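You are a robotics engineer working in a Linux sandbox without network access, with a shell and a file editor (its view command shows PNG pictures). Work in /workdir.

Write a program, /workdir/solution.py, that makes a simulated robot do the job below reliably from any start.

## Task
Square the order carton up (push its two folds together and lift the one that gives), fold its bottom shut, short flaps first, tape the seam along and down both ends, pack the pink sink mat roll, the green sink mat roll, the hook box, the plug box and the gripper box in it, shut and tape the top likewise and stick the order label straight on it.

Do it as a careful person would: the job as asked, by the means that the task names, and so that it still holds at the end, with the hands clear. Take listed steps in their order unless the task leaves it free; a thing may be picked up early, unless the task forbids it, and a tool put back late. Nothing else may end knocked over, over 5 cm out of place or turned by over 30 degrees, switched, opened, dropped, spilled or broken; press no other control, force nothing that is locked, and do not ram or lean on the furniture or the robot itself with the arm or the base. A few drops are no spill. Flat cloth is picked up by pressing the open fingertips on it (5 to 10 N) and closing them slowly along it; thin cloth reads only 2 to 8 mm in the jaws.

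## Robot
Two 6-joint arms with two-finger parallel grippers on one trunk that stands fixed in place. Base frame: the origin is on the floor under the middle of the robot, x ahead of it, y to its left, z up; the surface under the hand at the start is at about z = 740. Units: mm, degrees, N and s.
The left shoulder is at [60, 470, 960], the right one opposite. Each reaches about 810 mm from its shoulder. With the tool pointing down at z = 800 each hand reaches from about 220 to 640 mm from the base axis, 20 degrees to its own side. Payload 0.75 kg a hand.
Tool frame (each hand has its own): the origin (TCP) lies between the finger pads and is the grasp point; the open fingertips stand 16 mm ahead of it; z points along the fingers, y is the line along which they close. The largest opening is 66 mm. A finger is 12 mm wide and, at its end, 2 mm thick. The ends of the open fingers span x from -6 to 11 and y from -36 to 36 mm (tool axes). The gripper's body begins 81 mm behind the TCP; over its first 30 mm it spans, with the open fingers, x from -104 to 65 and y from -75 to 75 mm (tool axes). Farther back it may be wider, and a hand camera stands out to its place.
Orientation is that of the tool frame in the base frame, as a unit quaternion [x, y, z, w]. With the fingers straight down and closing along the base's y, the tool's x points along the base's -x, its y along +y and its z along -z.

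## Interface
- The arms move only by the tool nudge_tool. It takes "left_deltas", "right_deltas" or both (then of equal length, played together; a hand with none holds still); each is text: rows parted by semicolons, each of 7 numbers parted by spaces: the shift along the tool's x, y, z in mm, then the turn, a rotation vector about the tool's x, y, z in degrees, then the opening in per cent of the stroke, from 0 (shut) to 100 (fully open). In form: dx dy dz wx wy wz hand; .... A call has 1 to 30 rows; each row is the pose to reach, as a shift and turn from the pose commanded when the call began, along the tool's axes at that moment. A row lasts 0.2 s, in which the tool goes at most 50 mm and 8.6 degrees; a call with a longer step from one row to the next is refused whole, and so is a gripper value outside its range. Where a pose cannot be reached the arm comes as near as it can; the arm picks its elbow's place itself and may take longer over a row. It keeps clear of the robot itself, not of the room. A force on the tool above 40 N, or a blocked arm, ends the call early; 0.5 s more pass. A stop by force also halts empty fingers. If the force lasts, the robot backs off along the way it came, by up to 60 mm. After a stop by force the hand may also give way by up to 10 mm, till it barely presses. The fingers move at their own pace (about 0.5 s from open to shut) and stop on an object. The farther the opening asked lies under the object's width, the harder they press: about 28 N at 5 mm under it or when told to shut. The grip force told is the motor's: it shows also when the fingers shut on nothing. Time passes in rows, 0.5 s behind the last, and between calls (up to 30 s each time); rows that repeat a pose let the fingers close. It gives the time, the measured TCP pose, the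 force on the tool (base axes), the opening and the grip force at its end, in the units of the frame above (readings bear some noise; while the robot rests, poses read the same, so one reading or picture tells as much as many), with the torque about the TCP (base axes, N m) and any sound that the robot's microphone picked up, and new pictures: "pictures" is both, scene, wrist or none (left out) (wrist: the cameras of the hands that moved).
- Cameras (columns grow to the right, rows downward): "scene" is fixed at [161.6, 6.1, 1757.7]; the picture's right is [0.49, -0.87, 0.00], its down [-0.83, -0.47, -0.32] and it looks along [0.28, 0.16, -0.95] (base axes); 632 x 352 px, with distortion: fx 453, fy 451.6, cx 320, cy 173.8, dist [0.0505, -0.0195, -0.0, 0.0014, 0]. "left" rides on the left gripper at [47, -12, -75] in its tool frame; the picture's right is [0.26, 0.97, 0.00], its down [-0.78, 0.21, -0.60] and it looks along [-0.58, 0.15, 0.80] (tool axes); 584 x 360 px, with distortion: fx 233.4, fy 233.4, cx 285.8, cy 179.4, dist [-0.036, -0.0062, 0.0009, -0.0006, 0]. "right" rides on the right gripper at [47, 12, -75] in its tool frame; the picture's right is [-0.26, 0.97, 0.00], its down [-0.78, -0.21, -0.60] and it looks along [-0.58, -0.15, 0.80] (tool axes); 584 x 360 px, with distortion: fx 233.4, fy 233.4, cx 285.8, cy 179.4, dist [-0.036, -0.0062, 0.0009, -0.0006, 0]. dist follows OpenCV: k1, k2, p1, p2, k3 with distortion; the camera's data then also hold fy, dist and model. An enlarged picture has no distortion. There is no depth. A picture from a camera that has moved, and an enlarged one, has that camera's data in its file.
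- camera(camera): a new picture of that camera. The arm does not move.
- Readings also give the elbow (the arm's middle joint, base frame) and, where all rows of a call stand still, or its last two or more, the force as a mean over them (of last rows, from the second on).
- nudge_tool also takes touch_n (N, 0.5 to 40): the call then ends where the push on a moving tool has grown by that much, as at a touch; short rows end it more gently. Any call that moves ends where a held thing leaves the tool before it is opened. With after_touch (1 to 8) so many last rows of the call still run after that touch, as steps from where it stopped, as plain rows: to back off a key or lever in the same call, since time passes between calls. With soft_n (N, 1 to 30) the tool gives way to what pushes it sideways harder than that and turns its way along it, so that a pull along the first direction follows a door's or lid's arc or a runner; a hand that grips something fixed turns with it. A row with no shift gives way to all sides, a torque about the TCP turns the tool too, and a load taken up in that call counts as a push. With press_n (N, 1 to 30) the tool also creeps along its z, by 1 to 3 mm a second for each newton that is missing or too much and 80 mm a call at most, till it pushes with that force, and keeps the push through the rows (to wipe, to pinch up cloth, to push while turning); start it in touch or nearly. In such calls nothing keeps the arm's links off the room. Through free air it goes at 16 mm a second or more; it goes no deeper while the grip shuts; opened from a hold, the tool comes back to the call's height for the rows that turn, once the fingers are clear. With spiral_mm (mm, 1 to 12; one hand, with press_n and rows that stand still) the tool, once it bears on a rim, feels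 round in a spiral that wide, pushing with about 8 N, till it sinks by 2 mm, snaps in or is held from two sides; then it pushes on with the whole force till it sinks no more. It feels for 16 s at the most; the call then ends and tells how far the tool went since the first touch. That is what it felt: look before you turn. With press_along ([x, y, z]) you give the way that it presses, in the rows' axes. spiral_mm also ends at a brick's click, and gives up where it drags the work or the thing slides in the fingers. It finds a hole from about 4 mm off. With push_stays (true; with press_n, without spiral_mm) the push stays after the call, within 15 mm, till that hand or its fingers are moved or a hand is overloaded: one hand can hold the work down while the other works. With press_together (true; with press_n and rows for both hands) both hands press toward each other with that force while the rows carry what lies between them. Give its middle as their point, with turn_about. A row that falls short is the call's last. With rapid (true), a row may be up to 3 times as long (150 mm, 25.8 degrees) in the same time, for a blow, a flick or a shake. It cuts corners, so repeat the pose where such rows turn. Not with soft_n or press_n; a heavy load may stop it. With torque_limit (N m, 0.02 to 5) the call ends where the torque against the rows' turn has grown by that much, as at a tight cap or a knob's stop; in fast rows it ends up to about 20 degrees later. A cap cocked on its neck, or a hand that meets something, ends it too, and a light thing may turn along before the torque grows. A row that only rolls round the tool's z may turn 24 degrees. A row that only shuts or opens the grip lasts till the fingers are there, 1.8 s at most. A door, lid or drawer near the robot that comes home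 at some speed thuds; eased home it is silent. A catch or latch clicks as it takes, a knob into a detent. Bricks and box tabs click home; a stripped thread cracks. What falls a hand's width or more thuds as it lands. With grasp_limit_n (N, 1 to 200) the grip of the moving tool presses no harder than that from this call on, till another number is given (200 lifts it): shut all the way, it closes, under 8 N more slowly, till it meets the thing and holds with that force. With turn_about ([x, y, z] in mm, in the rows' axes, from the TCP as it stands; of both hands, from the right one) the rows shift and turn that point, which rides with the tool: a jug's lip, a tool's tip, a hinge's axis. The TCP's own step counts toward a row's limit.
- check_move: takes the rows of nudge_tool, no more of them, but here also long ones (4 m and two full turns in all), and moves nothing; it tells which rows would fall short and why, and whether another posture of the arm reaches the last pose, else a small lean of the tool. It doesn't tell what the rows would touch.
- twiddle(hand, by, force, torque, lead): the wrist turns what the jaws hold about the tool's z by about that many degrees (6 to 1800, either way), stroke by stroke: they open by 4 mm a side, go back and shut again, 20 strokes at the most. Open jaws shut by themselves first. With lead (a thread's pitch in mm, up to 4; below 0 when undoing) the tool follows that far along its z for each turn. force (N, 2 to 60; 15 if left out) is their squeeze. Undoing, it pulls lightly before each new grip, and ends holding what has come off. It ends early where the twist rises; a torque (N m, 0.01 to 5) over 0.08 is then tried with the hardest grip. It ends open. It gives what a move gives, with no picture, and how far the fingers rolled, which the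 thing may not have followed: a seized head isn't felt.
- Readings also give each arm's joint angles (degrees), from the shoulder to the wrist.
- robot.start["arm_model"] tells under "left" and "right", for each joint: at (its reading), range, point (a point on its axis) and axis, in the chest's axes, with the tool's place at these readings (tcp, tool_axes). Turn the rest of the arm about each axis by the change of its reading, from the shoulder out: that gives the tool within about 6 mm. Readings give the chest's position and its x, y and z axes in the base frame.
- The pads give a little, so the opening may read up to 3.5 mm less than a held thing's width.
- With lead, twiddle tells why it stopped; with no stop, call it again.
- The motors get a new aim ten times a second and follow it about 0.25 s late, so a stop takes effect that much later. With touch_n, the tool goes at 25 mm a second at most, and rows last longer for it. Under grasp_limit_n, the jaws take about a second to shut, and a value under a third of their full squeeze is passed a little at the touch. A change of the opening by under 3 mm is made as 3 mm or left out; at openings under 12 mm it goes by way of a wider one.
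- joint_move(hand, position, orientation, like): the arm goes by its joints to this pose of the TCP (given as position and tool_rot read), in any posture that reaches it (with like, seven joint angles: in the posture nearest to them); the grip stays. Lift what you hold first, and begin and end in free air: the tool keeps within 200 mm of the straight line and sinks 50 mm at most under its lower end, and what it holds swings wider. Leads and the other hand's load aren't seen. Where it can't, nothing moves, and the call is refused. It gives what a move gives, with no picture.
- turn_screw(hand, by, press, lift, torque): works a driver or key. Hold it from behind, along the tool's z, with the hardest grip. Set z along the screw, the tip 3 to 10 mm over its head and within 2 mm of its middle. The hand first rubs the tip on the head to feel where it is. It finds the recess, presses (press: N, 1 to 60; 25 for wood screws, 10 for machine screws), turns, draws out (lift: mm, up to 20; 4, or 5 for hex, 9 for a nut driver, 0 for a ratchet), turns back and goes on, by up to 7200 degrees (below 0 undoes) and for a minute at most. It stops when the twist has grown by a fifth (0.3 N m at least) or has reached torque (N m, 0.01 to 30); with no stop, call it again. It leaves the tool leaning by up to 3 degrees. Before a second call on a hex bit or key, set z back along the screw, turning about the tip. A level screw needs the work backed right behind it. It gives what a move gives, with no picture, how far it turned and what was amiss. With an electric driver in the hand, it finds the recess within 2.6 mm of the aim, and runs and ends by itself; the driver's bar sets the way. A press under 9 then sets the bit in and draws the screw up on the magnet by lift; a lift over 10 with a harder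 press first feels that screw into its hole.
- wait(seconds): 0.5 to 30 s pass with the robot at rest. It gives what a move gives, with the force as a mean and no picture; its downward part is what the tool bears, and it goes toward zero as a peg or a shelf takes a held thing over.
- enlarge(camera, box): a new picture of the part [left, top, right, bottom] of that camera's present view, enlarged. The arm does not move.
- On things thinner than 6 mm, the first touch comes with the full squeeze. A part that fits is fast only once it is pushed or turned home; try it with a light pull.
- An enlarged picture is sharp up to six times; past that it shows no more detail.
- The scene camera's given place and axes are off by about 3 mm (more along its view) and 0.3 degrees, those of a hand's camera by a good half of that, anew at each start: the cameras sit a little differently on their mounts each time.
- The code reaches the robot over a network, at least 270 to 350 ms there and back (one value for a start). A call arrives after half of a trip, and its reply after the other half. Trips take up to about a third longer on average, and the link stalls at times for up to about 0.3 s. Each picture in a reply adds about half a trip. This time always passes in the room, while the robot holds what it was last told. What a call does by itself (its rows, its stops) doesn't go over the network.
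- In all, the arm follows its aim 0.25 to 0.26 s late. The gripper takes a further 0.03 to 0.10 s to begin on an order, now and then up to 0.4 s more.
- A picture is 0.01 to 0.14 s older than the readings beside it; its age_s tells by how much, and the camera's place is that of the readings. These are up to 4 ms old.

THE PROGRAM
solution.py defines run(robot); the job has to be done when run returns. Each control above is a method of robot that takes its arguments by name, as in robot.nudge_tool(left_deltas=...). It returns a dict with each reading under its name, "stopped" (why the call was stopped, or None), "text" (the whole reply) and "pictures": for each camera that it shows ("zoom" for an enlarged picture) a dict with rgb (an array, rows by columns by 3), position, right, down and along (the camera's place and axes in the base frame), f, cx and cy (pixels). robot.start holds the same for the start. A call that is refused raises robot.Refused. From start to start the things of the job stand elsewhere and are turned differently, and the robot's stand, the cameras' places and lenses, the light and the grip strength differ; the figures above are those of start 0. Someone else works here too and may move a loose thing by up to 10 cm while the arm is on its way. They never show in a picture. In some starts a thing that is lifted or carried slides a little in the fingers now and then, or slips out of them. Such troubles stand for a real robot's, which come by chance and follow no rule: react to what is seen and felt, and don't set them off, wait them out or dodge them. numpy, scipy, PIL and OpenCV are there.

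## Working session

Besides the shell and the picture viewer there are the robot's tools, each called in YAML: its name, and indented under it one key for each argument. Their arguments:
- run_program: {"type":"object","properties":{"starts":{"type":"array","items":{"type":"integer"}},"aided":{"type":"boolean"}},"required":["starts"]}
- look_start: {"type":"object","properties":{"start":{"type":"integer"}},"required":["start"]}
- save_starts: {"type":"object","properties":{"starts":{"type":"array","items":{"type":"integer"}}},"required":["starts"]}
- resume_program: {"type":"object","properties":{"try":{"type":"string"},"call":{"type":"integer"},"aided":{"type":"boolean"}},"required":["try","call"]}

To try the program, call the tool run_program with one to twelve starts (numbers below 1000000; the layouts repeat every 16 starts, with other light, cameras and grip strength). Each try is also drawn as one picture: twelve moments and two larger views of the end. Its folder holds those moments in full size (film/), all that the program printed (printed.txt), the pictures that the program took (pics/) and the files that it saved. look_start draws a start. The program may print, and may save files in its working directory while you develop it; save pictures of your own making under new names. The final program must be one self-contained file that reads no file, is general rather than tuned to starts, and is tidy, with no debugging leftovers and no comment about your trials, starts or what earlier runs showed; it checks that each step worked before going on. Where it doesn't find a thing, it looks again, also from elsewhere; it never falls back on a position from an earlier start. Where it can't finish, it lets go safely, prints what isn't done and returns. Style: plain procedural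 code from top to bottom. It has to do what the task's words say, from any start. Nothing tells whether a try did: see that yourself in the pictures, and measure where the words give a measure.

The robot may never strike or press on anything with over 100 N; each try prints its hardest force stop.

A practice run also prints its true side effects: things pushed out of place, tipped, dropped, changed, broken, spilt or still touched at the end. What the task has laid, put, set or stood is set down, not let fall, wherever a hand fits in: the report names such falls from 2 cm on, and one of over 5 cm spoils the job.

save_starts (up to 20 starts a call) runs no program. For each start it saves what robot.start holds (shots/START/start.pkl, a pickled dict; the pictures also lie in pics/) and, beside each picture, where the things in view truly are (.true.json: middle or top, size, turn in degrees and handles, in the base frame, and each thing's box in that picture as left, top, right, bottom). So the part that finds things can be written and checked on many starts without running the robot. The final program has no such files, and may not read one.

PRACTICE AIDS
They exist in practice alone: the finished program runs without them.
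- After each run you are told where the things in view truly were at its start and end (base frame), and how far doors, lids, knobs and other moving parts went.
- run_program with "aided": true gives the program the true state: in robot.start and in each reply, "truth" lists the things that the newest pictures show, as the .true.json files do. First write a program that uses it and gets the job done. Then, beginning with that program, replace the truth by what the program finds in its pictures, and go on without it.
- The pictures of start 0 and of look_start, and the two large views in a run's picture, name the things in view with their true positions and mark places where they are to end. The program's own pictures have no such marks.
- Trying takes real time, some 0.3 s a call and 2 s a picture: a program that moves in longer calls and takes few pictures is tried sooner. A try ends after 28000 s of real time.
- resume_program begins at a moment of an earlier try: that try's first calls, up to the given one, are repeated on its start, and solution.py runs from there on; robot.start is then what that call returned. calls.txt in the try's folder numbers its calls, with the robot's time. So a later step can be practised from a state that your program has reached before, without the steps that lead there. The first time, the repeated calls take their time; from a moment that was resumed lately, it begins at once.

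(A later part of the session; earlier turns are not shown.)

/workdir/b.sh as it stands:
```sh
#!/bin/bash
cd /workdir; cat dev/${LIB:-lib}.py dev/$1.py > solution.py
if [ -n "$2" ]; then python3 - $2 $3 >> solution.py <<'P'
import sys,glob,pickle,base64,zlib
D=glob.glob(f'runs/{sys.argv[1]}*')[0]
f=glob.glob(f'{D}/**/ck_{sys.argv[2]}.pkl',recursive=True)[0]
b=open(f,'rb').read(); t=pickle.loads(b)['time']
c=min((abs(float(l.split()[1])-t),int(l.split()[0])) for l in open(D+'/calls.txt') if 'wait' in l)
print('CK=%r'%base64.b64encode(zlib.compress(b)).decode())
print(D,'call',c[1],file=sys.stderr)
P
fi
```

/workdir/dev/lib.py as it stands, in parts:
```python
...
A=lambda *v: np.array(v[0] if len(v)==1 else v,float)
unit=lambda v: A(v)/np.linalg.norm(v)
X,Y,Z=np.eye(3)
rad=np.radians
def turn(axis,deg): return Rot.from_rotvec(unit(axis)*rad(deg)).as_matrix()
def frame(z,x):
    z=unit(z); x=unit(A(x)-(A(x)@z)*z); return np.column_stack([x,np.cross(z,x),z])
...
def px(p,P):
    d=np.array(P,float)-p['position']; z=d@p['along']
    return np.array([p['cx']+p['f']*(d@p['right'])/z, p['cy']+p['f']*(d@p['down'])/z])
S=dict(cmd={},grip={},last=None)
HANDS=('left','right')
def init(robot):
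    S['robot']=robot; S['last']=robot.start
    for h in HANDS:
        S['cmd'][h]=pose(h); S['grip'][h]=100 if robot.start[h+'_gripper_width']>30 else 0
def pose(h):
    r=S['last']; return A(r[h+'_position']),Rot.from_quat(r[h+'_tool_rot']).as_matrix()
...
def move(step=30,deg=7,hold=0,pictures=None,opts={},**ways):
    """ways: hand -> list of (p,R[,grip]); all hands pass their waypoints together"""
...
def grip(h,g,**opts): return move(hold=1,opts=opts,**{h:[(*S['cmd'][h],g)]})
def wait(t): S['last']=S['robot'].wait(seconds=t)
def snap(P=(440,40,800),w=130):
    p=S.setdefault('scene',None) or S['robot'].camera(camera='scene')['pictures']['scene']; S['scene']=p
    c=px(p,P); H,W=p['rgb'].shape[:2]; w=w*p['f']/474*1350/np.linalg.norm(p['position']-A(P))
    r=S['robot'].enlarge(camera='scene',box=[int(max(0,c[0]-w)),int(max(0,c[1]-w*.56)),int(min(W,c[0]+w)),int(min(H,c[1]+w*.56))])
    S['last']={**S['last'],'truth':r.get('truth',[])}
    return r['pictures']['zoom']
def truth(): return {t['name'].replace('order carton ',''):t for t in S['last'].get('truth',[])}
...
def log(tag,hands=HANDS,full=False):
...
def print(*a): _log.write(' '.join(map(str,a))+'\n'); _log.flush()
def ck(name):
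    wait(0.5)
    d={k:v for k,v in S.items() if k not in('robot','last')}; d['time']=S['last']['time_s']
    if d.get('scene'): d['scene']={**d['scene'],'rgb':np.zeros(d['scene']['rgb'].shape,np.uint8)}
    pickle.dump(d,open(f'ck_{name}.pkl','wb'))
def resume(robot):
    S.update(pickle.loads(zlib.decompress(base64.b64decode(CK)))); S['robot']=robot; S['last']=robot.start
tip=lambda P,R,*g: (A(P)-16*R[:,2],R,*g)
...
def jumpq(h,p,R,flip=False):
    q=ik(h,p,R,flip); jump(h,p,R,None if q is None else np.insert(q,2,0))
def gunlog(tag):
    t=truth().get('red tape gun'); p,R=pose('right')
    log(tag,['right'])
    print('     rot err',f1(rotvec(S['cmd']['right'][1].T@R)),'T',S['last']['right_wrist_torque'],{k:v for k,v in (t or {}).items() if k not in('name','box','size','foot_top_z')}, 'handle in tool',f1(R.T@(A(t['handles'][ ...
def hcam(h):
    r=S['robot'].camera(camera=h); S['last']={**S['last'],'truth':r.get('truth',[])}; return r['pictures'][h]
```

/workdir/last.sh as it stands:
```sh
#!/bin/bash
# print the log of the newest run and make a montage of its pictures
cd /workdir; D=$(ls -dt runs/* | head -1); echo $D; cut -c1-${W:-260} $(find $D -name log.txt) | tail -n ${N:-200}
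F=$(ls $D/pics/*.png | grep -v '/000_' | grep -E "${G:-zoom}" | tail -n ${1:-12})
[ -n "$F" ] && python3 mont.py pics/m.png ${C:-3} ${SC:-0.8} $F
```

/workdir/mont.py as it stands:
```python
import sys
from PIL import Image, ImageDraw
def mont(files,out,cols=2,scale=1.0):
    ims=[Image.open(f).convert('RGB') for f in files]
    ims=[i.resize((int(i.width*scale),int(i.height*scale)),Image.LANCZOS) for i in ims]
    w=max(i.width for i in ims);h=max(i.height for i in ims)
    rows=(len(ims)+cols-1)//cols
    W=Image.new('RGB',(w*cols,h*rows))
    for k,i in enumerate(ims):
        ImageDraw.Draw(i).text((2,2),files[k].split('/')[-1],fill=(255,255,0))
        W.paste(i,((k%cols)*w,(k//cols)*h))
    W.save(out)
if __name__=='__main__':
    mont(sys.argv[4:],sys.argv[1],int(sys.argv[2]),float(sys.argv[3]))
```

run_program:
  starts: [15]
  aided: true

```text
start 15: the program ran to its end; ended at 28 s after 16 calls; force stops 0; side effects: order gun is still touched; picture: runs/011_start15/film.png
truly, at the start (base frame, mm): sink mat roll middle [410.0, 310.0, 760.0], turned 0.0 degrees; order carton inside top [395.0, 120.0, 828.0], turned -90.0 degrees; sink mat roll middle [410.0, 385.0, 760.0], turned 0.0 degrees; hook box middle [345.0, -230.0, 757.0], turned 0.0 degrees; plug box middle [440.0, -230.0, 757.0], turned 0.0 degrees; gripper box middle [530.0, -230.0, 755.0], turned 0.0 degrees; order label middle [620.0, 330.0, 815.0], turned -90.0 degrees; order carton left bottom flap middle [350.0, 155.0, 749.0], turned to 0.0 degrees (shut 90.0, open 0.0); order carton back bottom flap middle [346.0, -50.0, 752.0], turned to 0.0 degrees (shut 90.0, open 0.0); order carton left wall middle [440.0, 155.0, 749.0], turned to 2.0 degrees (shut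 90.0, open 0.0); order carton front bottom flap middle [346.0, 120.0, 742.0], turned to 0.0 degrees (shut 90.0, open 0.0); order carton back wall middle [440.0, -50.0, 752.0], turned to 178.0 degrees (shut 90.0, open 0.0); order carton left top flap middle [530.0, 155.0, 749.0], turned to 0.0 degrees (shut 90.0, open 0.0); order carton back top flap middle [534.0, -50.0, 752.0], turned to 0.0 degrees (shut 90.0, open 0.0); order carton front top flap middle [534.0, 120.0, 742.0], turned to 0.0 degrees (shut 90.0, open 0.0); label feeder middle [646.0, 330.0, 777.0], turned -90.0 degrees
truly, at the end (base frame, mm): order carton middle [440.0, 120.0, 742.0], turned -90.0 degrees; sink mat roll middle [410.0, 310.0, 760.0], turned 0.0 degrees; order carton inside top [395.0, 120.0, 828.0], turned -90.0 degrees; sink mat roll middle [410.0, 385.0, 760.0], turned 0.0 degrees; hook box middle [345.0, -230.0, 757.0], turned 0.0 degrees; plug box middle [440.0, -230.0, 757.0], turned 0.0 degrees; gripper box middle [530.0, -230.0, 755.0], turned 0.0 degrees; order label middle [620.0, 330.0, 815.0], turned -90.0 degrees; red tape gun middle [528.0, -64.0, 1091.0], turned 49.0 degrees; order carton left bottom flap middle [350.0, 155.0, 749.0], turned to 0.0 degrees (shut 90.0, open 0.0); order carton left wall middle [440.0, 155.0, 749.0], turned to 2.0 degrees (shut 90.0, open 0.0); stock tape roll middle [430.0, 530.0, 764.0], turned -90.0 degrees; order carton front bottom flap middle [346.0, 120.0, 742.0], turned to 0.0 degrees (shut 90.0, open 0.0); order carton left top flap middle [530.0, 155.0, 749.0], turned to 0.0 degrees (shut 90.0, open 0.0); label feeder middle [646.0, 330.0, 777.0], turned -90.0 degrees; order carton front top flap middle [534.0, 120.0, 742.0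], turned to 0.0 degrees (shut 90.0, open 0.0)
truly, parts that move: order carton left bottom flap turns from 90 (shut) to 0 (open) degrees: 0 at the start, 0 to 0 on the way, 0 at the end; order carton back bottom flap turns from 90 (shut) to 0 (open) degrees: 0 at the start, 0 to 0 on the way, 0 at the end; order carton left wall turns from 90 (shut) to 0 (open) degrees: 2 at the start, 2 to 2 on the way, 2 at the end; order carton front bottom flap turns from 90 (shut) to 0 (open) degrees: 0 at the start, 0 to 0 on the way, 0 at the end; order carton back wall turns from 90 (shut) to 0 (open) degrees: 178 at the start, 178 to 178 on the way, 178 at the end; order carton left top flap turns from 90 (shut) to 0 (open) degrees: 0 at the start, 0 to 0 on the way, 0 at the end; order carton back top flap turns from 90 (shut) to 0 (open) degrees: 0 at the start, 0 to 0 on the way, 0 at the end; order carton front top flap turns from 90 (shut) to 0 (open) degrees: 0 at the start, 0 to 0 on the way, 0 at the end
```

```bash
cd /workdir; G="zoom|left" ./last.sh | sed 's/||.*//'
```

```text
runs/011_start15
at t=7.9 | r p=[407, -378, 764] e=[-2, 1, -3] F=[1, 0, 2] w=53.0 
     rot err [0.2, 0.5, -0.2] T [-0.03, 0.08, -0.03] {'centre': [458.0, -358.0, 769.0], 'yaw': 5.0, 'tilt': 0, 'handles': [[367.0, -383.0, 769.0]]} handle in tool [40.1, -1.1, -4.4] centre [-52.8, 15.6, -5.2]
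grip t=9.6 | r p=[407, -378, 764] e=[-2, 1, -3] F=[1, 1, 3] w=21.8 
     rot err [0.2, 0.5, -0.2] T [0.04, 0.14, 0.01] {'centre': [459.0, -358.0, 769.0], 'yaw': 5.0, 'tilt': 0, 'handles': [[367.0, -383.0, 769.0]]} handle in tool [40.1, -1.0, -4.6] centre [-53.8, 15.6, -5.4]
31.3
lift t=11.6 | r p=[398, -381, 792] e=[-11, -2, -15] F=[1, 0, -7] w=21.8 
     rot err [0.6, 2.7, -0.2] T [-0.06, 0.12, -0.01] {'centre': [450.0, -359.0, 788.0], 'yaw': 5.0, 'tilt': 8, 'handles': [[360.0, -385.0, 802.0]]} handle in tool [38.4, -0.4, -7.9] centre [-54.1, 17.5, 1.6]
lift t=16.8 | r p=[406, -380, 1028] e=[-2, 0, -19] F=[0, 2, -8] w=21.8 
     rot err [0.8, 3.2, -0.2] T [-0.16, 0.2, -0.05] {'centre': [453.0, -360.0, 990.0], 'yaw': 4.0, 'tilt': 42, 'handles': [[385.0, -382.0, 1052.0]]} handle in tool [23.0, -0.9, -22.5] centre [-50.1, 15.7, 35.2]
hang t=19.9 | r p=[407, -378, 1036] e=[-2, 1, -11] F=[-7, 0, -5] w=21.8 
     rot err [2.9, -51.7, -2.2] T [-0.11, -0.04, 0.06] {'centre': [425.0, -361.0, 979.0], 'yaw': 4.0, 'tilt': 77, 'handles': [[405.0, -379.0, 1070.0]]} handle in tool [22.5, 0.0, -25.2] centre [-50.5, 15.7, 33.3]
up t=25.1 | r p=[481, -102, 1114] e=[-52, 2, 74] F=[9, 2, -5] w=21.8 
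     rot err [3.5, 0.1, -49.7] T [-0.26, 0.26, 0.11] {'centre': [529.0, -64.0, 1091.0], 'yaw': 49.0, 'tilt': 112, 'handles': [[465.0, -125.0, 1127.0]]} handle in tool [21.0, -2.0, -22.7] centre [-52.7, 15.2, 35.5]
```

View /workdir/pics/m.png

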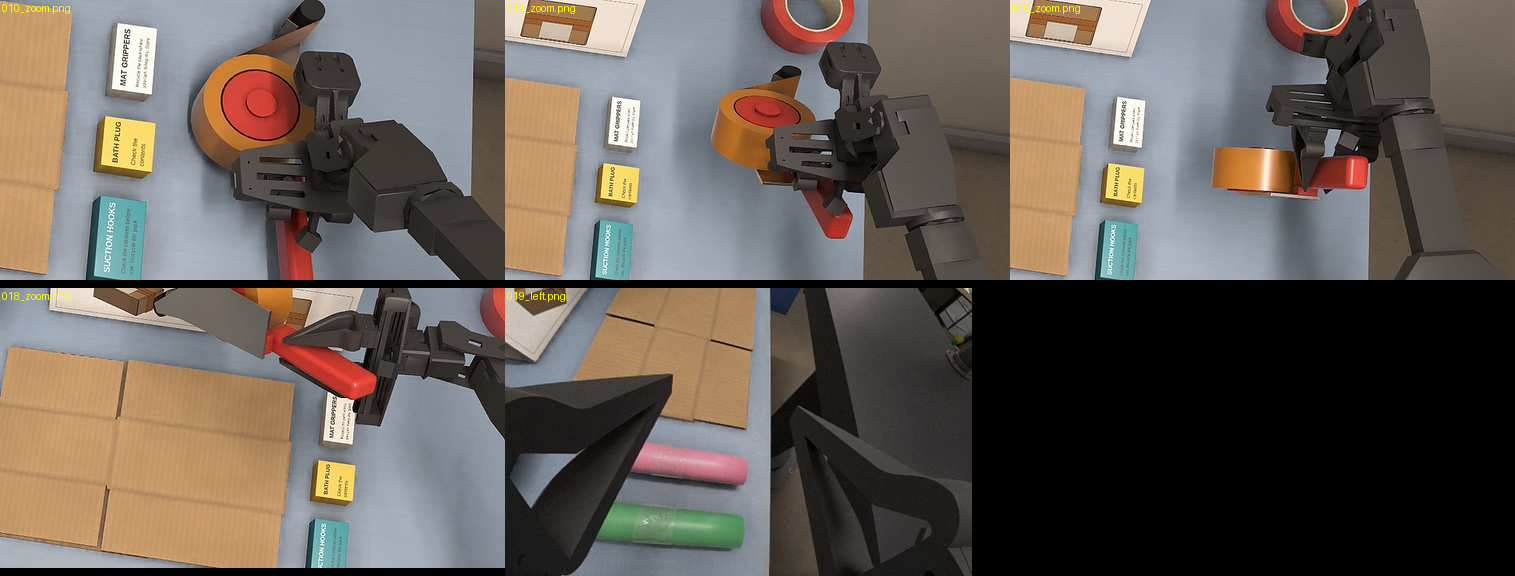

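```bash
cd /workdir
cat >> dev/lib.py <<'E'
def lagged(h,p,R,*g):
    """command that would put the reading at p,R if the present lag stays"""
    cp,cR=S['cmd'][h]; mp,mR=pose(h); return (A(p)+cp-mp,cR@mR.T@R,*g)
E
cat > dev/e2.py <<'E'
F=np.diag([-1,1,-1])
def gun(P,lean):
    G=turn(Y,-lean)@np.column_stack([-Z,X,-Y]); return A(P)+G@A(-188,33,-4),G@F
def run(robot):
    init(robot)
    G0=turn(Z,5); R=G0@F; P=A(411,-379.5,767)
    jumpq('left',[380,330,950],frame([0,-1,-.5],Z))
    jumpq('right',P+150*Z,R); move(right=[(P+40*Z,R,80)]); move(step=10,right=[(P,R)],hold=1); gunlog('at')
    grip('right',0); gunlog('grip')
    roller=pose('right')[0]-G0@A(-188,33,-4)
    for a in (8,20,35,50,62):
        G=turn([np.cos(rad(30)),np.sin(rad(30)),0],a)@G0
        c=A(roller[0]-a*.5,roller[1],740+12*np.sin(rad(a))+29*np.cos(rad(a)))
        move(step=10,deg=4,right=[lagged('right',c+G@A(-188,33,-4),G@F)],hold=1); gunlog(f'a{a}')
    snap([500,-380,800],110)
    G=turn([np.cos(rad(30)),np.sin(rad(30)),0],80)@G0
    move(step=20,deg=5,right=[(c+A(-30,0,80)+G@A(-188,33,-4),G@F),gun([500,-330,860],0),gun([520,-60,800],0)],hold=1); gunlog('up');snap([450,-100,900],110); hcam('left')
    ck('g')
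    move(left=[tip([440,130,800],turn(X,-20)@frame(-Z,-Y)),tip([440,130,740],turn(X,-20)@frame(-Z,-Y))])
    for z in (780,765,750):
        move(step=5,right=[gun([520,-60,z],10)],hold=1); gunlog(f'z{z}')
    snap([470,-60,780],70)
    for x in (500,480,440,400):
        move(step=5,right=[gun([x,-60,750],20)],hold=1); gunlog(f'x{x}')
    snap([470,-60,780],70)
    ck('h')
E
./b.sh e2
```

```text
(no output)
```

run_program:
  starts: [15]
  aided: true

```text
start 15: the program ran to its end; ended at 52 s after 28 calls; force stops 0; side effects: order carton left is still touched; order gun is still touched; picture: runs/012_start15/film.png
truly, at the start (base frame, mm): sink mat roll middle [410.0, 310.0, 760.0], turned 0.0 degrees; order carton inside top [395.0, 120.0, 828.0], turned -90.0 degrees; sink mat roll middle [410.0, 385.0, 760.0], turned 0.0 degrees; hook box middle [345.0, -230.0, 757.0], turned 0.0 degrees; plug box middle [440.0, -230.0, 757.0], turned 0.0 degrees; gripper box middle [530.0, -230.0, 755.0], turned 0.0 degrees; order label middle [620.0, 330.0, 815.0], turned -90.0 degrees; order carton left bottom flap middle [350.0, 155.0, 749.0], turned to 0.0 degrees (shut 90.0, open 0.0); order carton back bottom flap middle [346.0, -50.0, 752.0], turned to 0.0 degrees (shut 90.0, open 0.0); order carton left wall middle [440.0, 155.0, 749.0], turned to 2.0 degrees (shut 90.0, open 0.0); order carton front bottom flap middle [346.0, 120.0, 742.0], turned to 0.0 degrees (shut 90.0, open 0.0); order carton back wall middle [440.0, -50.0, 752.0], turned to 178.0 degrees (shut 90.0, open 0.0); order carton left top flap middle [530.0, 155.0, 749.0], turned to 0.0 degrees (shut 90.0, open 0.0); order carton back top flap middle [534.0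, -50.0, 752.0], turned to 0.0 degrees (shut 90.0, open 0.0); order carton front top flap middle [534.0, 120.0, 742.0], turned to 0.0 degrees (shut 90.0, open 0.0); label feeder middle [646.0, 330.0, 777.0], turned -90.0 degrees
truly, at the end (base frame, mm): order carton middle [447.0, 112.0, 742.0], turned -90.0 degrees; sink mat roll middle [410.0, 310.0, 760.0], turned 0.0 degrees; order carton inside top [403.0, 112.0, 828.0], turned -90.0 degrees; sink mat roll middle [410.0, 385.0, 760.0], turned 0.0 degrees; hook box middle [345.0, -230.0, 757.0], turned 0.0 degrees; plug box middle [440.0, -230.0, 757.0], turned 0.0 degrees; gripper box middle [530.0, -230.0, 755.0], turned 0.0 degrees; order label middle [620.0, 330.0, 815.0], turned -90.0 degrees; order carton left wall middle [447.0, 147.0, 748.0], turned to 2.0 degrees (shut 90.0, open 0.0); red tape gun middle [417.0, -64.0, 911.0], turned -2.0 degrees; order carton left bottom flap middle [357.0, 147.0, 748.0], turned to 0.0 degrees (shut 90.0, open 0.0); order carton front bottom flap middle [353.0, 112.0, 742.0], turned to 0.0 degrees (shut 90.0, open 0.0); order carton left top flap middle [537.0, 147.0, 749.0], turned to 0.0 degrees (shut 90.0, open 0.0); order carton front top flap middle [541.0, 112.0, 742.0], turned to 0.0 degrees (shut 90.0, open 0.0); order carton back wall middle [447.0, -58.0, 752.0], turned to 178.0 degrees (shut 90.0, open 0.0); order carton back bottom flap middle [354.0, -58.0, 752.0], turned to 0.0 degrees (shut 90.0, open 0.0)
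truly, parts that move: order carton left bottom flap turns from 90 (shut) to 0 (open) degrees: 0 at the start, 0 to 0 on the way, 0 at the end; order carton back bottom flap turns from 90 (shut) to 0 (open) degrees: 0 at the start, 0 to 0 on the way, 0 at the end; order carton left wall turns from 90 (shut) to 0 (open) degrees: 2 at the start, 2 to 2 on the way, 2 at the end; order carton front bottom flap turns from 90 (shut) to 0 (open) degrees: 0 at the start, 0 to 0 on the way, 0 at the end; order carton back wall turns from 90 (shut) to 0 (open) degrees: 178 at the start, 178 to 178 on the way, 178 at the end; order carton left top flap turns from 90 (shut) to 0 (open) degrees: 0 at the start, 0 to 0 on the way, 0 at the end; order carton back top flap turns from 90 (shut) to 0 (open) degrees: 0 at the start, 0 to 0 on the way, 0 at the end; order carton front top flap turns from 90 (shut) to 0 (open) degrees: 0 at the start, 0 to 0 on the way, 0 at the end
```

```bash
cd /workdir; G="zoom|left" ./last.sh | sed 's/||.*//'
```

```text
runs/012_start15
at t=7.9 | r p=[410, -378, 765] e=[-2, 1, -2] F=[1, 0, 1] w=53.0 
     rot err [0.2, 0.2, -0.2] T [-0.02, 0.1, 0.03] {'centre': [458.0, -358.0, 769.0], 'yaw': 5.0, 'tilt': 0, 'handles': [[367.0, -383.0, 769.0]]} handle in tool [42.7, -0.7, -4.0] centre [-50.1, 16.0, -4.5]
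grip t=9.4 | r p=[408, -379, 764] e=[-3, 0, -3] F=[-1, 0, 4] w=21.8 
     rot err [-0.0, 0.7, -0.2] T [-0.3, -0.19, -0.1] {'centre': [458.0, -358.0, 769.0], 'yaw': 5.0, 'tilt': 0, 'handles': [[367.0, -384.0, 769.0]]} handle in tool [41.2, -1.1, -4.8] centre [-51.7, 16.6, -5.9]
a8 t=10.8 | r p=[397, -380, 771] e=[-10, 0, -14] F=[1, 0, -6] w=21.8 
     rot err [0.6, 2.3, 0.1] T [-0.17, -0.03, -0.01] {'centre': [447.0, -359.0, 777.0], 'yaw': 5.0, 'tilt': 5, 'handles': [[355.0, -385.0, 777.0]]} handle in tool [42.7, -0.6, -2.5] centre [-50.9, 17.8, -8.6]
a20 t=12.7 | r p=[398, -384, 804] e=[-12, 0, -16] F=[0, 2, -8] w=21.8 
     rot err [0.4, 2.8, 0.7] T [-0.23, 0.18, -0.08] {'centre': [449.0, -362.0, 805.0], 'yaw': 7.0, 'tilt': 19, 'handles': [[359.0, -389.0, 814.0]]} handle in tool [40.9, 0.5, -4.3] centre [-51.8, 18.0, -4.1]
a35 t=14.5 | r p=[404, -395, 838] e=[-7, 0, -8] F=[-4, 2, -1] w=21.8 
     rot err [0.7, 1.3, 0.7] T [-0.26, 0.12, -0.05] {'centre': [455.0, -370.0, 834.0], 'yaw': 12.0, 'tilt': 35, 'handles': [[368.0, -404.0, 854.0]]} handle in tool [39.7, 1.1, -8.7] centre [-53.6, 18.4, 1.5]
a50 t=16.3 | r p=[404, -410, 851] e=[-4, 0, -6] F=[-3, 0, -1] w=21.8 
     rot err [0.4, 0.4, 0.5] T [-0.15, -0.27, -0.12] {'centre': [455.0, -385.0, 847.0], 'yaw': 17.0, 'tilt': 51, 'handles': [[370.0, -423.0, 869.0]]} handle in tool [40.1, 1.1, -7.2] centre [-53.6, 18.3, 0.7]
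a62 t=18.1 | r p=[404, -425, 859] e=[-4, 1, -6] F=[-5, 2, 1] w=21.8 
     rot err [0.1, 0.5, 0.4] T [-0.13, -0.25, -0.09] {'centre': [454.0, -399.0, 855.0], 'yaw': 21.0, 'tilt': 63, 'handles': [[372.0, -440.0, 878.0]]} handle in tool [39.7, 1.8, -6.2] centre [-53.0, 19.4, -0.6]
up t=27.7 | r p=[550, -59, 965] e=[-3, -3, -23] F=[-7, -3, -2] w=21.8 
     rot err [0.3, -2.0, 1.8] T [-0.06, 0.03, 0.09] {'centre': [565.0, -61.0, 910.0], 'yaw': 170.0, 'tilt': 90, 'handles': [[551.0, -62.0, 1004.0]]} handle in tool [38.6, 0.1, -4.5] centre [-54.8, 17.0, -0.3]
z780 t=35.8 | r p=[523, -58, 963] e=[3, -2, -8] F=[5, 1, 4] w=21.8 
     rot err [-0.1, -0.1, 1.9] T [-0.11, 0.38, -0.03] {'centre': [546.0, -61.0, 912.0], 'yaw': 0.0, 'tilt': 90, 'handles': [[517.0, -61.0, 1002.0]]} handle in tool [39.5, -0.3, -3.4] centre [-53.6, 15.7, -3.3]
z765 t=37.4 | r p=[522, -57, 963] e=[2, -1, 7] F=[1, 0, 10] w=21.8 
     rot err [-0.5, 0.9, 0.6] T [-0.15, 0.5, -0.01] {'centre': [546.0, -61.0, 912.0], 'yaw': 0.0, 'tilt': 90, 'handles': [[515.0, -61.0, 1002.0]]} handle in tool [40.1, -0.8, -3.4] centre [-53.7, 15.2, -4.8]
z750 t=39.0 | r p=[523, -57, 962] e=[3, -1, 21] F=[-2, -1, 18] w=21.8 
     rot err [-0.9, 2.5, 0.4] T [-0.09, 0.6, -0.03] {'centre': [546.0, -61.0, 912.0], 'yaw': -2.0, 'tilt': 90, 'handles': [[516.0, -60.0, 1002.0]]} handle in tool [40.7, -0.1, -1.7] centre [-52.9, 14.5, -6.4]
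x500 t=42.8 | r p=[472, -56, 956] e=[5, 0, 18] F=[1, 1, 13] w=21.8 
     rot err [-1.2, 2.0, -1.7] T [0.06, -0.45, -0.08] {'centre': [506.0, -61.0, 915.0], 'yaw': -2.0, 'tilt': 90, 'handles': [[454.0, -59.0, 995.0]]} handle in tool [42.5, -1.9, -2.0] centre [-50.9, 16.9, -6.8]
x480 t=44.6 | r p=[453, -56, 950] e=[6, 0, 12] F=[4, 3, 10] w=23.0 
     rot err [-0.7, 1.5, -2.0] T [0.11, -0.74, 0.07] {'centre': [491.0, -61.0, 914.0], 'yaw': -1.0, 'tilt': 90, 'handles': [[431.0, -60.0, 988.0]]} handle in tool [43.3, -5.9, -2.5] centre [-47.8, 22.0, -5.5]
x440 t=47.2 | r p=[416, -59, 944] e=[10, -3, 6] F=[5, 2, 8] w=24.2 
     rot err [-1.0, 0.6, -2.0] T [-0.01, -0.96, -0.01] {'centre': [457.0, -64.0, 911.0], 'yaw': -2.0, 'tilt': 90, 'handles': [[392.0, -62.0, 980.0]]} handle in tool [42.9, -8.9, -2.9] centre [-45.4, 25.5, -5.2]
x400 t=49.8 | r p=[376, -58, 944] e=[9, -2, 6] F=[5, 2, 7] w=24.2 
     rot err [-1.0, 0.7, -1.9] T [-0.01, -0.92, 0.02] {'centre': [417.0, -63.0, 911.0], 'yaw': -2.0, 'tilt': 90, 'handles': [[351.0, -62.0, 980.0]]} handle in tool [43.1, -9.4, -3.6] centre [-45.5, 26.2, -5.0]
```

View /workdir/pics/m.png

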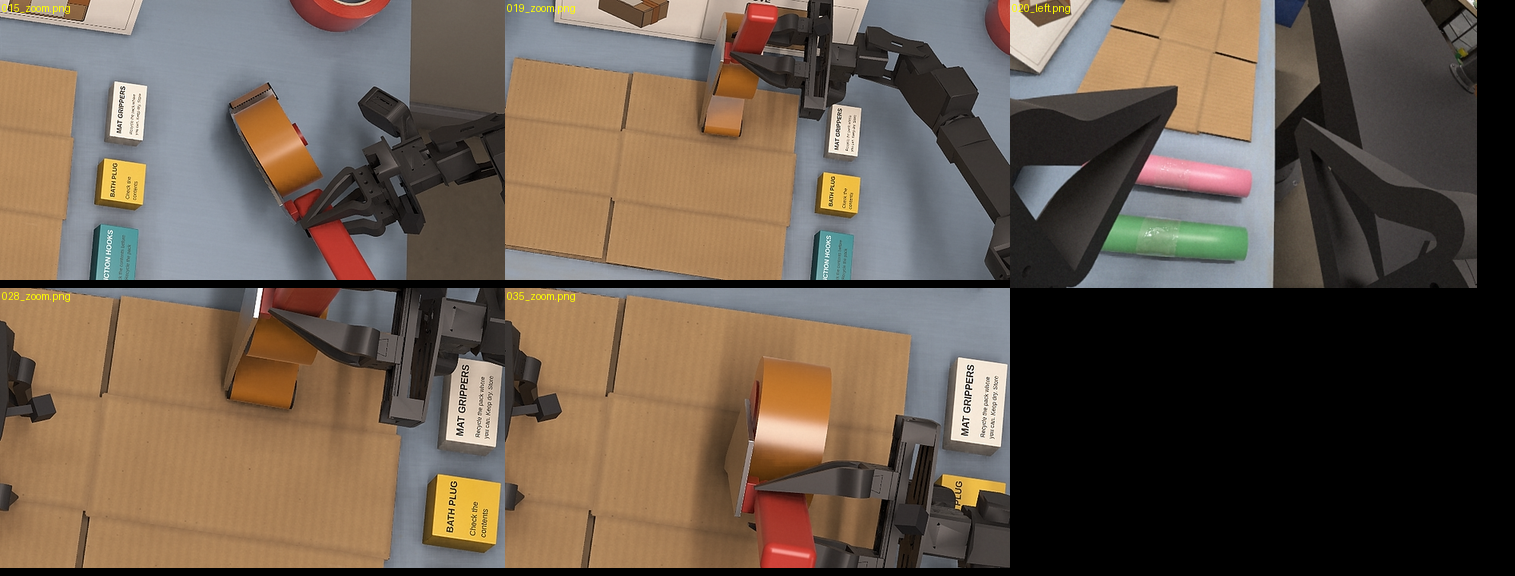

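```bash
cd /workdir
cat >> dev/lib.py <<'E'
def camlook(hand,C,T,roll=0):
    s=1 if hand=='left' else -1
    Rc=np.column_stack([unit([0.26*s,0.97,0]),unit([-.78,.21*s,-.6]),unit([-.58,.15*s,.8])])
    a=unit(A(T)-A(C)); dn=unit(Z-(Z@a)*a); rt=np.cross(dn,a)
    Rw=turn(a,roll)@np.column_stack([rt,dn,a])
    R=Rot.from_matrix(Rw@Rc.T).as_matrix()
    return A(C)-R@A(47,-12*s,-75),R
def hzoom(h,P,w):
    p0,R=pose(h); s=1 if h=='left' else -1
    p=dict(position=p0+R@A(47,-12*s,-75),right=R@unit([0.26*s,0.97,0]),down=R@unit([-.78,.21*s,-.6]),along=R@unit([-.58,.15*s,.8]),f=233.4,cx=285.8,cy=179.4)
    c=px(p,P)
    try:
        r=S['robot'].enlarge(camera=h,box=[int(max(0,c[0]-w)),int(max(0,c[1]-w*.6)),int(min(584,c[0]+w)),int(min(360,c[1]+w*.6))])
        S['last']={**S['last'],'truth':r.get('truth',[])}
        return r['pictures']['zoom']
    except S['robot'].Refused as e: print(e)
E
cat > dev/e3.py <<'E'
F=np.diag([-1,1,-1])
def gun(P,lean):
    G=turn(Y,-lean)@np.column_stack([-Z,X,-Y]); return A(P)+G@A(-188,33,-4),G@F
def run(robot):
    resume(robot)
    look=lambda P=(450,-60,790): hzoom('left',P,90)
    look()
    for x,z,l in ((360,765,30),(360,790,30),(360,800,0),(370,800,-20),(380,800,-40)):
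        move(step=5,deg=3,right=[gun([x,-60,z],l)],hold=1); gunlog(f'{x},{z},{l}'); print(S['last']['text'].split('\n')[-1]); look()
    hcam('left')
E
./b.sh e3 012 h
```

```text
runs/012_start15 call 28
```

resume_program:
  try: "012_start15"
  call: 28
  aided: true

```text
start 15: the program ran to its end; ended at 74 s after 12 calls; force stops 0; side effects: order carton left is still touched; order gun is still touched; picture: runs/013_start15/film.png
truly, at the start (base frame, mm): sink mat roll middle [410.0, 310.0, 760.0], turned 0.0 degrees; order carton inside top [395.0, 120.0, 828.0], turned -90.0 degrees; sink mat roll middle [410.0, 385.0, 760.0], turned 0.0 degrees; hook box middle [345.0, -230.0, 757.0], turned 0.0 degrees; plug box middle [440.0, -230.0, 757.0], turned 0.0 degrees; gripper box middle [530.0, -230.0, 755.0], turned 0.0 degrees; order label middle [620.0, 330.0, 815.0], turned -90.0 degrees; order carton left bottom flap middle [350.0, 155.0, 749.0], turned to 0.0 degrees (shut 90.0, open 0.0); order carton back bottom flap middle [346.0, -50.0, 752.0], turned to 0.0 degrees (shut 90.0, open 0.0); order carton left wall middle [440.0, 155.0, 749.0], turned to 2.0 degrees (shut 90.0, open 0.0); order carton front bottom flap middle [346.0, 120.0, 742.0], turned to 0.0 degrees (shut 90.0, open 0.0); order carton back wall middle [440.0, -50.0, 752.0], turned to 178.0 degrees (shut 90.0, open 0.0); order carton left top flap middle [530.0, 155.0, 749.0], turned to 0.0 degrees (shut 90.0, open 0.0); order carton back top flap middle [534.0, -50.0, 752.0], turned to 0.0 degrees (shut 90.0, open 0.0); order carton front top flap middle [534.0, 120.0, 742.0], turned to 0.0 degrees (shut 90.0, open 0.0); label feeder middle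 [646.0, 330.0, 777.0], turned -90.0 degrees
truly, at the end (base frame, mm): sink mat roll middle [410.0, 310.0, 760.0], turned 0.0 degrees; order carton inside top [404.0, 111.0, 828.0], turned -90.0 degrees; sink mat roll middle [410.0, 385.0, 760.0], turned 0.0 degrees; hook box middle [345.0, -230.0, 757.0], turned 0.0 degrees; plug box middle [440.0, -230.0, 757.0], turned 0.0 degrees; gripper box middle [530.0, -230.0, 755.0], turned 0.0 degrees; order label middle [620.0, 330.0, 815.0], turned -90.0 degrees; order carton left wall middle [448.0, 146.0, 748.0], turned to 2.0 degrees (shut 90.0, open 0.0); red tape gun middle [497.0, -59.0, 852.0], turned -179.0 degrees; order carton left bottom flap middle [358.0, 146.0, 748.0], turned to 0.0 degrees (shut 90.0, open 0.0); order carton front bottom flap middle [354.0, 111.0, 742.0], turned to 0.1 degrees (shut 90.0, open 0.0); order carton left top flap middle [538.0, 146.0, 749.0], turned to 0.0 degrees (shut 90.0, open 0.0); order carton front top flap middle [542.0, 111.0, 742.0], turned to 0.0 degrees (shut 90.0, open 0.0); order carton back top flap middle [542.0, -59.0, 751.0], turned to 0.4 degrees (shut 90.0, open 0.0); order carton back wall middle [448.0, -59.0, 752.0], turned to 178.0 degrees (shut 90.0, open 0.0); order carton back bottom flap middle [354.0, -59.0, 751.0], turned to 0.4 degrees (shut 90.0, open 0.0)
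truly, parts that move: order carton left bottom flap turns from 90 (shut) to 0 (open) degrees: 0 at the start, 0 to 0 on the way, 0 at the end; order carton back bottom flap turns from 90 (shut) to 0 (open) degrees: 0 at the start, 0 to 0.4 on the way, 0.4 at the end; order carton left wall turns from 90 (shut) to 0 (open) degrees: 2 at the start, 2 to 2 on the way, 2 at the end; order carton front bottom flap turns from 90 (shut) to 0 (open) degrees: 0 at the start, 0 to 0.1 on the way, 0.1 at the end; order carton back wall turns from 90 (shut) to 0 (open) degrees: 178 at the start, 178 to 178 on the way, 178 at the end; order carton left top flap turns from 90 (shut) to 0 (open) degrees: 0 at the start, 0 to 0 on the way, 0 at the end; order carton back top flap turns from 90 (shut) to 0 (open) degrees: 0 at the start, 0 to 0.5 on the way, 0.4 at the end; order carton front top flap turns from 90 (shut) to 0 (open) degrees: 0 at the start, 0 to 0 on the way, 0 at the end
```

```bash
cd /workdir; G="zoom|left" ./last.sh 7 | sed 's/||.*//'
```

```text
runs/013_start15
666 is not a number from 0 to 584
360,765,30 t=55.8 | r p=[297, -58, 932] e=[2, -2, -12] F=[4, 1, -4] w=24.2 
     rot err [0.4, -1.3, 0.8] T [0.09, -0.18, 0.11] {'centre': [342.0, -65.0, 906.0], 'yaw': -4.0, 'tilt': 88, 'handles': [[268.0, -61.0, 966.0]]} handle in tool [43.3, -8.9, -3.9] centre [-45.2, 26.5, -6.0]
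chest axes: [[1.0, 0.0, 0.0005], [0.0, 1.0, -0.0001], [-0.0005, 0.0001, 1.0]]
661 is not a number from 0 to 584
360,790,30 t=58.2 | r p=[296, -58, 951] e=[2, -2, -19] F=[3, 3, -7] w=21.8 
     rot err [0.8, -2.0, 1.6] T [0.2, 0.08, 0.01] {'centre': [335.0, -63.0, 913.0], 'yaw': 0.0, 'tilt': 90, 'handles': [[275.0, -63.0, 987.0]]} handle in tool [41.8, -1.4, -6.2] centre [-51.8, 16.1, -3.2]
chest axes: [[1.0, 0.0, 0.0005], [0.0, 1.0, 0.0], [-0.0005, 0.0, 1.0]]
661 is not a number from 0 to 584
360,800,0 t=63.8 | r p=[386, -56, 971] e=[-7, 0, -17] F=[-5, -2, -3] w=21.8 
     rot err [0.2, -1.7, 1.5] T [0.02, 0.05, -0.06] {'centre': [401.0, -60.0, 918.0], 'yaw': -172.0, 'tilt': 90, 'handles': [[386.0, -60.0, 1012.0]]} handle in tool [41.1, -1.5, -4.8] centre [-52.4, 16.0, -2.1]
chest axes: [[1.0, 0.0, 0.0004], [0.0, 1.0, 0.0], [-0.0004, 0.0, 1.0]]
655 is not a number from 0 to 584
370,800,-20 t=68.4 | r p=[459, -56, 947] e=[-6, 0, -19] F=[-7, -2, -1] w=21.8 
     rot err [-0.5, -1.7, 1.2] T [0.01, -0.06, -0.13] {'centre': [455.0, -60.0, 891.0], 'yaw': -179.0, 'tilt': 89, 'handles': [[473.0, -59.0, 985.0]]} handle in tool [40.6, -1.0, -4.3] centre [-53.6, 16.2, -2.4]
chest axes: [[1.0, 0.0, 0.0004], [0.0, 1.0, 0.0], [-0.0004, 0.0, 1.0]]
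653 is not a number from 0 to 584
380,800,-40 t=72.9 | r p=[519, -55, 903] e=[-7, 1, -20] F=[-7, -2, -1] w=21.8 
     rot err [-1.0, -1.6, 1.1] T [0.05, -0.16, -0.13] {'centre': [497.0, -59.0, 852.0], 'yaw': -179.0, 'tilt': 89, 'handles': [[545.0, -58.0, 934.0]]} handle in tool [40.4, -0.9, -4.3] centre [-53.0, 16.9, -2.3]
chest axes: [[1.0, 0.0, 0.0004], [0.0, 1.0, 0.0], [-0.0004, 0.0, 1.0]]
654 is not a number from 0 to 584
```

View /workdir/pics/m.png

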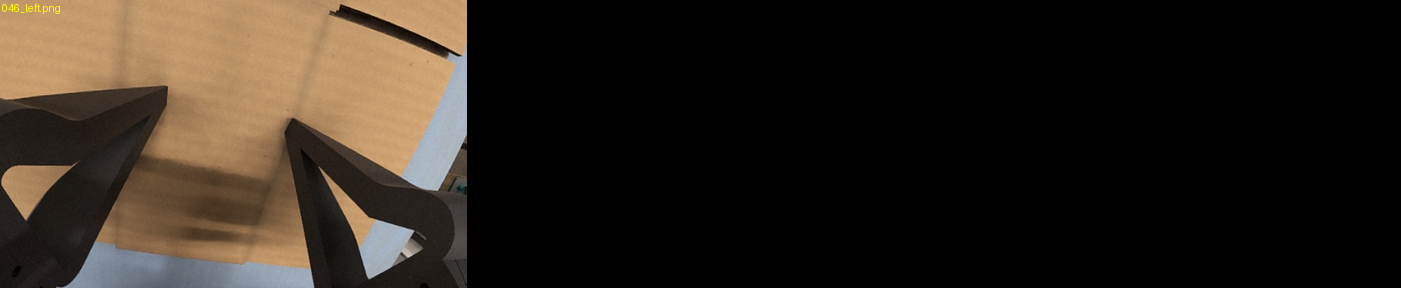

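```bash
cd /workdir; ls runs/013_start15/film; python3 - <<'E'
from PIL import Image
import glob
f=sorted(glob.glob('/workdir/runs/013_start15/film/*.png'))
W=Image.new('RGB',(1500,1000))
for k,i in enumerate([1,3,5,7,9,11]):
    im=Image.open(f[i]); s=im.width/632
    W.paste(im.crop((int(330*s),int(110*s),int(450*s),int(230*s))).resize((500,500),Image.LANCZOS),((k%3)*500,(k//3)*500))
W.resize((1200,800)).save('/workdir/pics/m.png')
E
```

```text
00_0s.png
01_6s.png
02_13s.png
03_18s.png
04_26s.png
05_33s.png
06_45s.png
07_50s.png
08_56s.png
09_64s.png
10_73s.png
11_74s.png
```

View /workdir/pics/m.png

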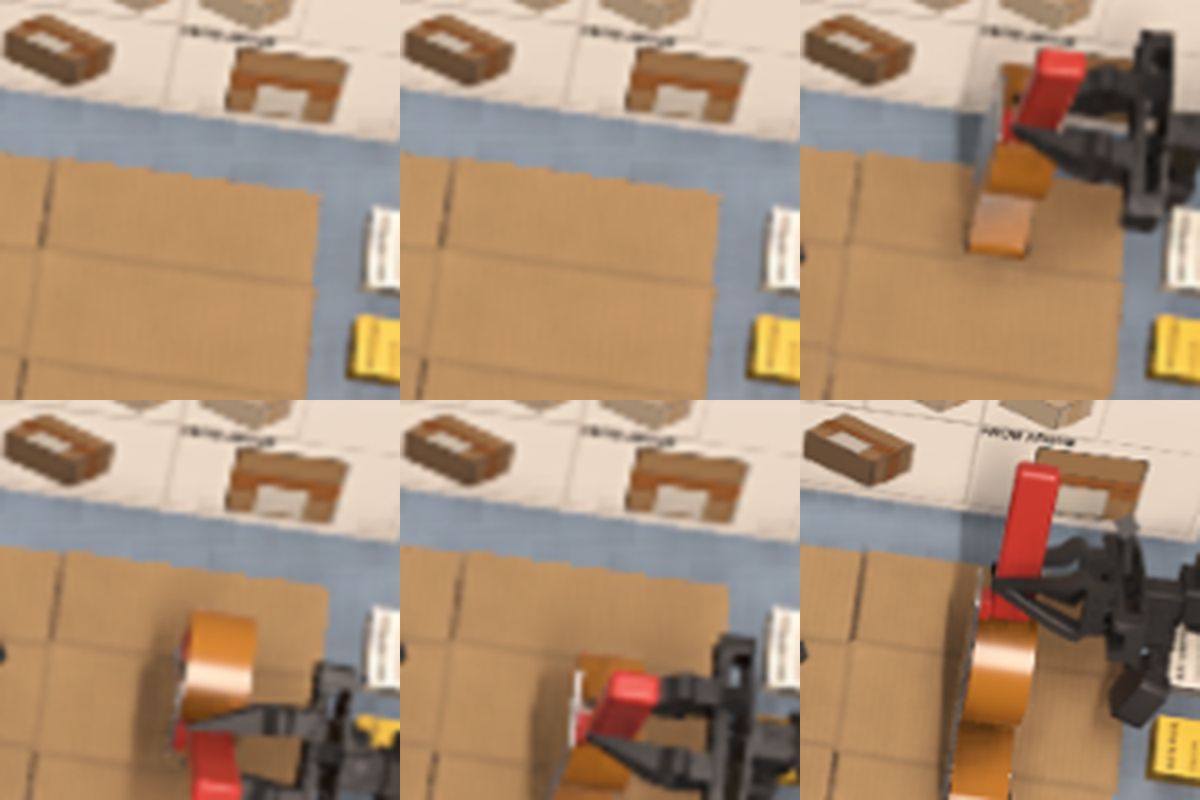

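```bash
cd /workdir
cat >> dev/lib.py <<'E'
def carton():
    """true centre and axes (long, short, toward bottom) from the truth"""
    T=truth(); out={}
    for k,t in T.items():
        if 'flap' in k: out[k]=(A(t['pivot']),A(t['axis']),A(t['centre']))
    return out
E
cat > dev/e4.py <<'E'
def run(robot):
    resume(robot)
    C=A(455,18,827)
    def clamp(C,M,gap,tilt):
        return {h:[tip(C+M@A(0,s*(122+gap),0),M@turn(X,s*tilt)@frame(-s*Y,-Z),100)] for h,s in(('left',1),('right',-1))}
    M=turn(Z,-2)
    for h,w in clamp(C+100*Z,M,70,25).items(): jumpq(h,*w[0][:2])
    print(S['last']['left_joint angles'],S['last']['right_joint angles'])
    move(**clamp(C+8*Z,M,25,25)); log('near')
    move(step=6,hold=1,**clamp(C+8*Z,M,-14,25)); log('clamp'); snap()
    C2=A(410,0,935)
    move(step=12,deg=4,hold=1,**clamp(C2,np.eye(3),-14,0)); log('lift')
    move(step=12,deg=4,hold=1,**clamp(C2,turn(Y,90),-14,0)); log('turn'); snap()
    move(step=8,deg=4,hold=1,**clamp(A(410,0,885),turn(Y,90),-14,0)); log('down')
    move(step=8,deg=4,hold=1,**clamp(A(410,0,885),turn(Y,90),50,0)); log('free'); snap()
    print(carton())
    ck('d')
    def push(th,r,lean,out=0):
        return {h:[tip(A(410,s*(120-r*np.sin(rad(th))+out*np.cos(rad(th))),930+r*np.cos(rad(th))+out*np.sin(rad(th))),turn(X,-s*lean)@frame(-Z,-s*Y),0)] for h,s in(('left',1),('right',-1))}
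    move(**{h:[(S['cmd'][h][0]+90*Z,S['cmd'][h][1],0)] for h in HANDS})
    for h,w in push(0,60,70,50).items(): jumpq(h,*w[0][:2])
    print(S['last']['left_joint angles'],S['last']['right_joint angles'])
    lean=lambda th: np.interp(th,[0,90,135],[70,55,25])
    for top in (90,112,135):
        for th in np.linspace(top-45 if top>90 else 0,top,4): move(step=8,hold=0,**push(th,55,lean(th),0)); log(f'th{th}')
        snap()
        for th in np.linspace(top,20,4)[1:]: move(step=12,**push(th,55,lean(th),0))
        wait(1); log('rel')
    snap()
    ck('e')
E
./b.sh e4 010 c
```

```text
runs/010_start15 call 52
```

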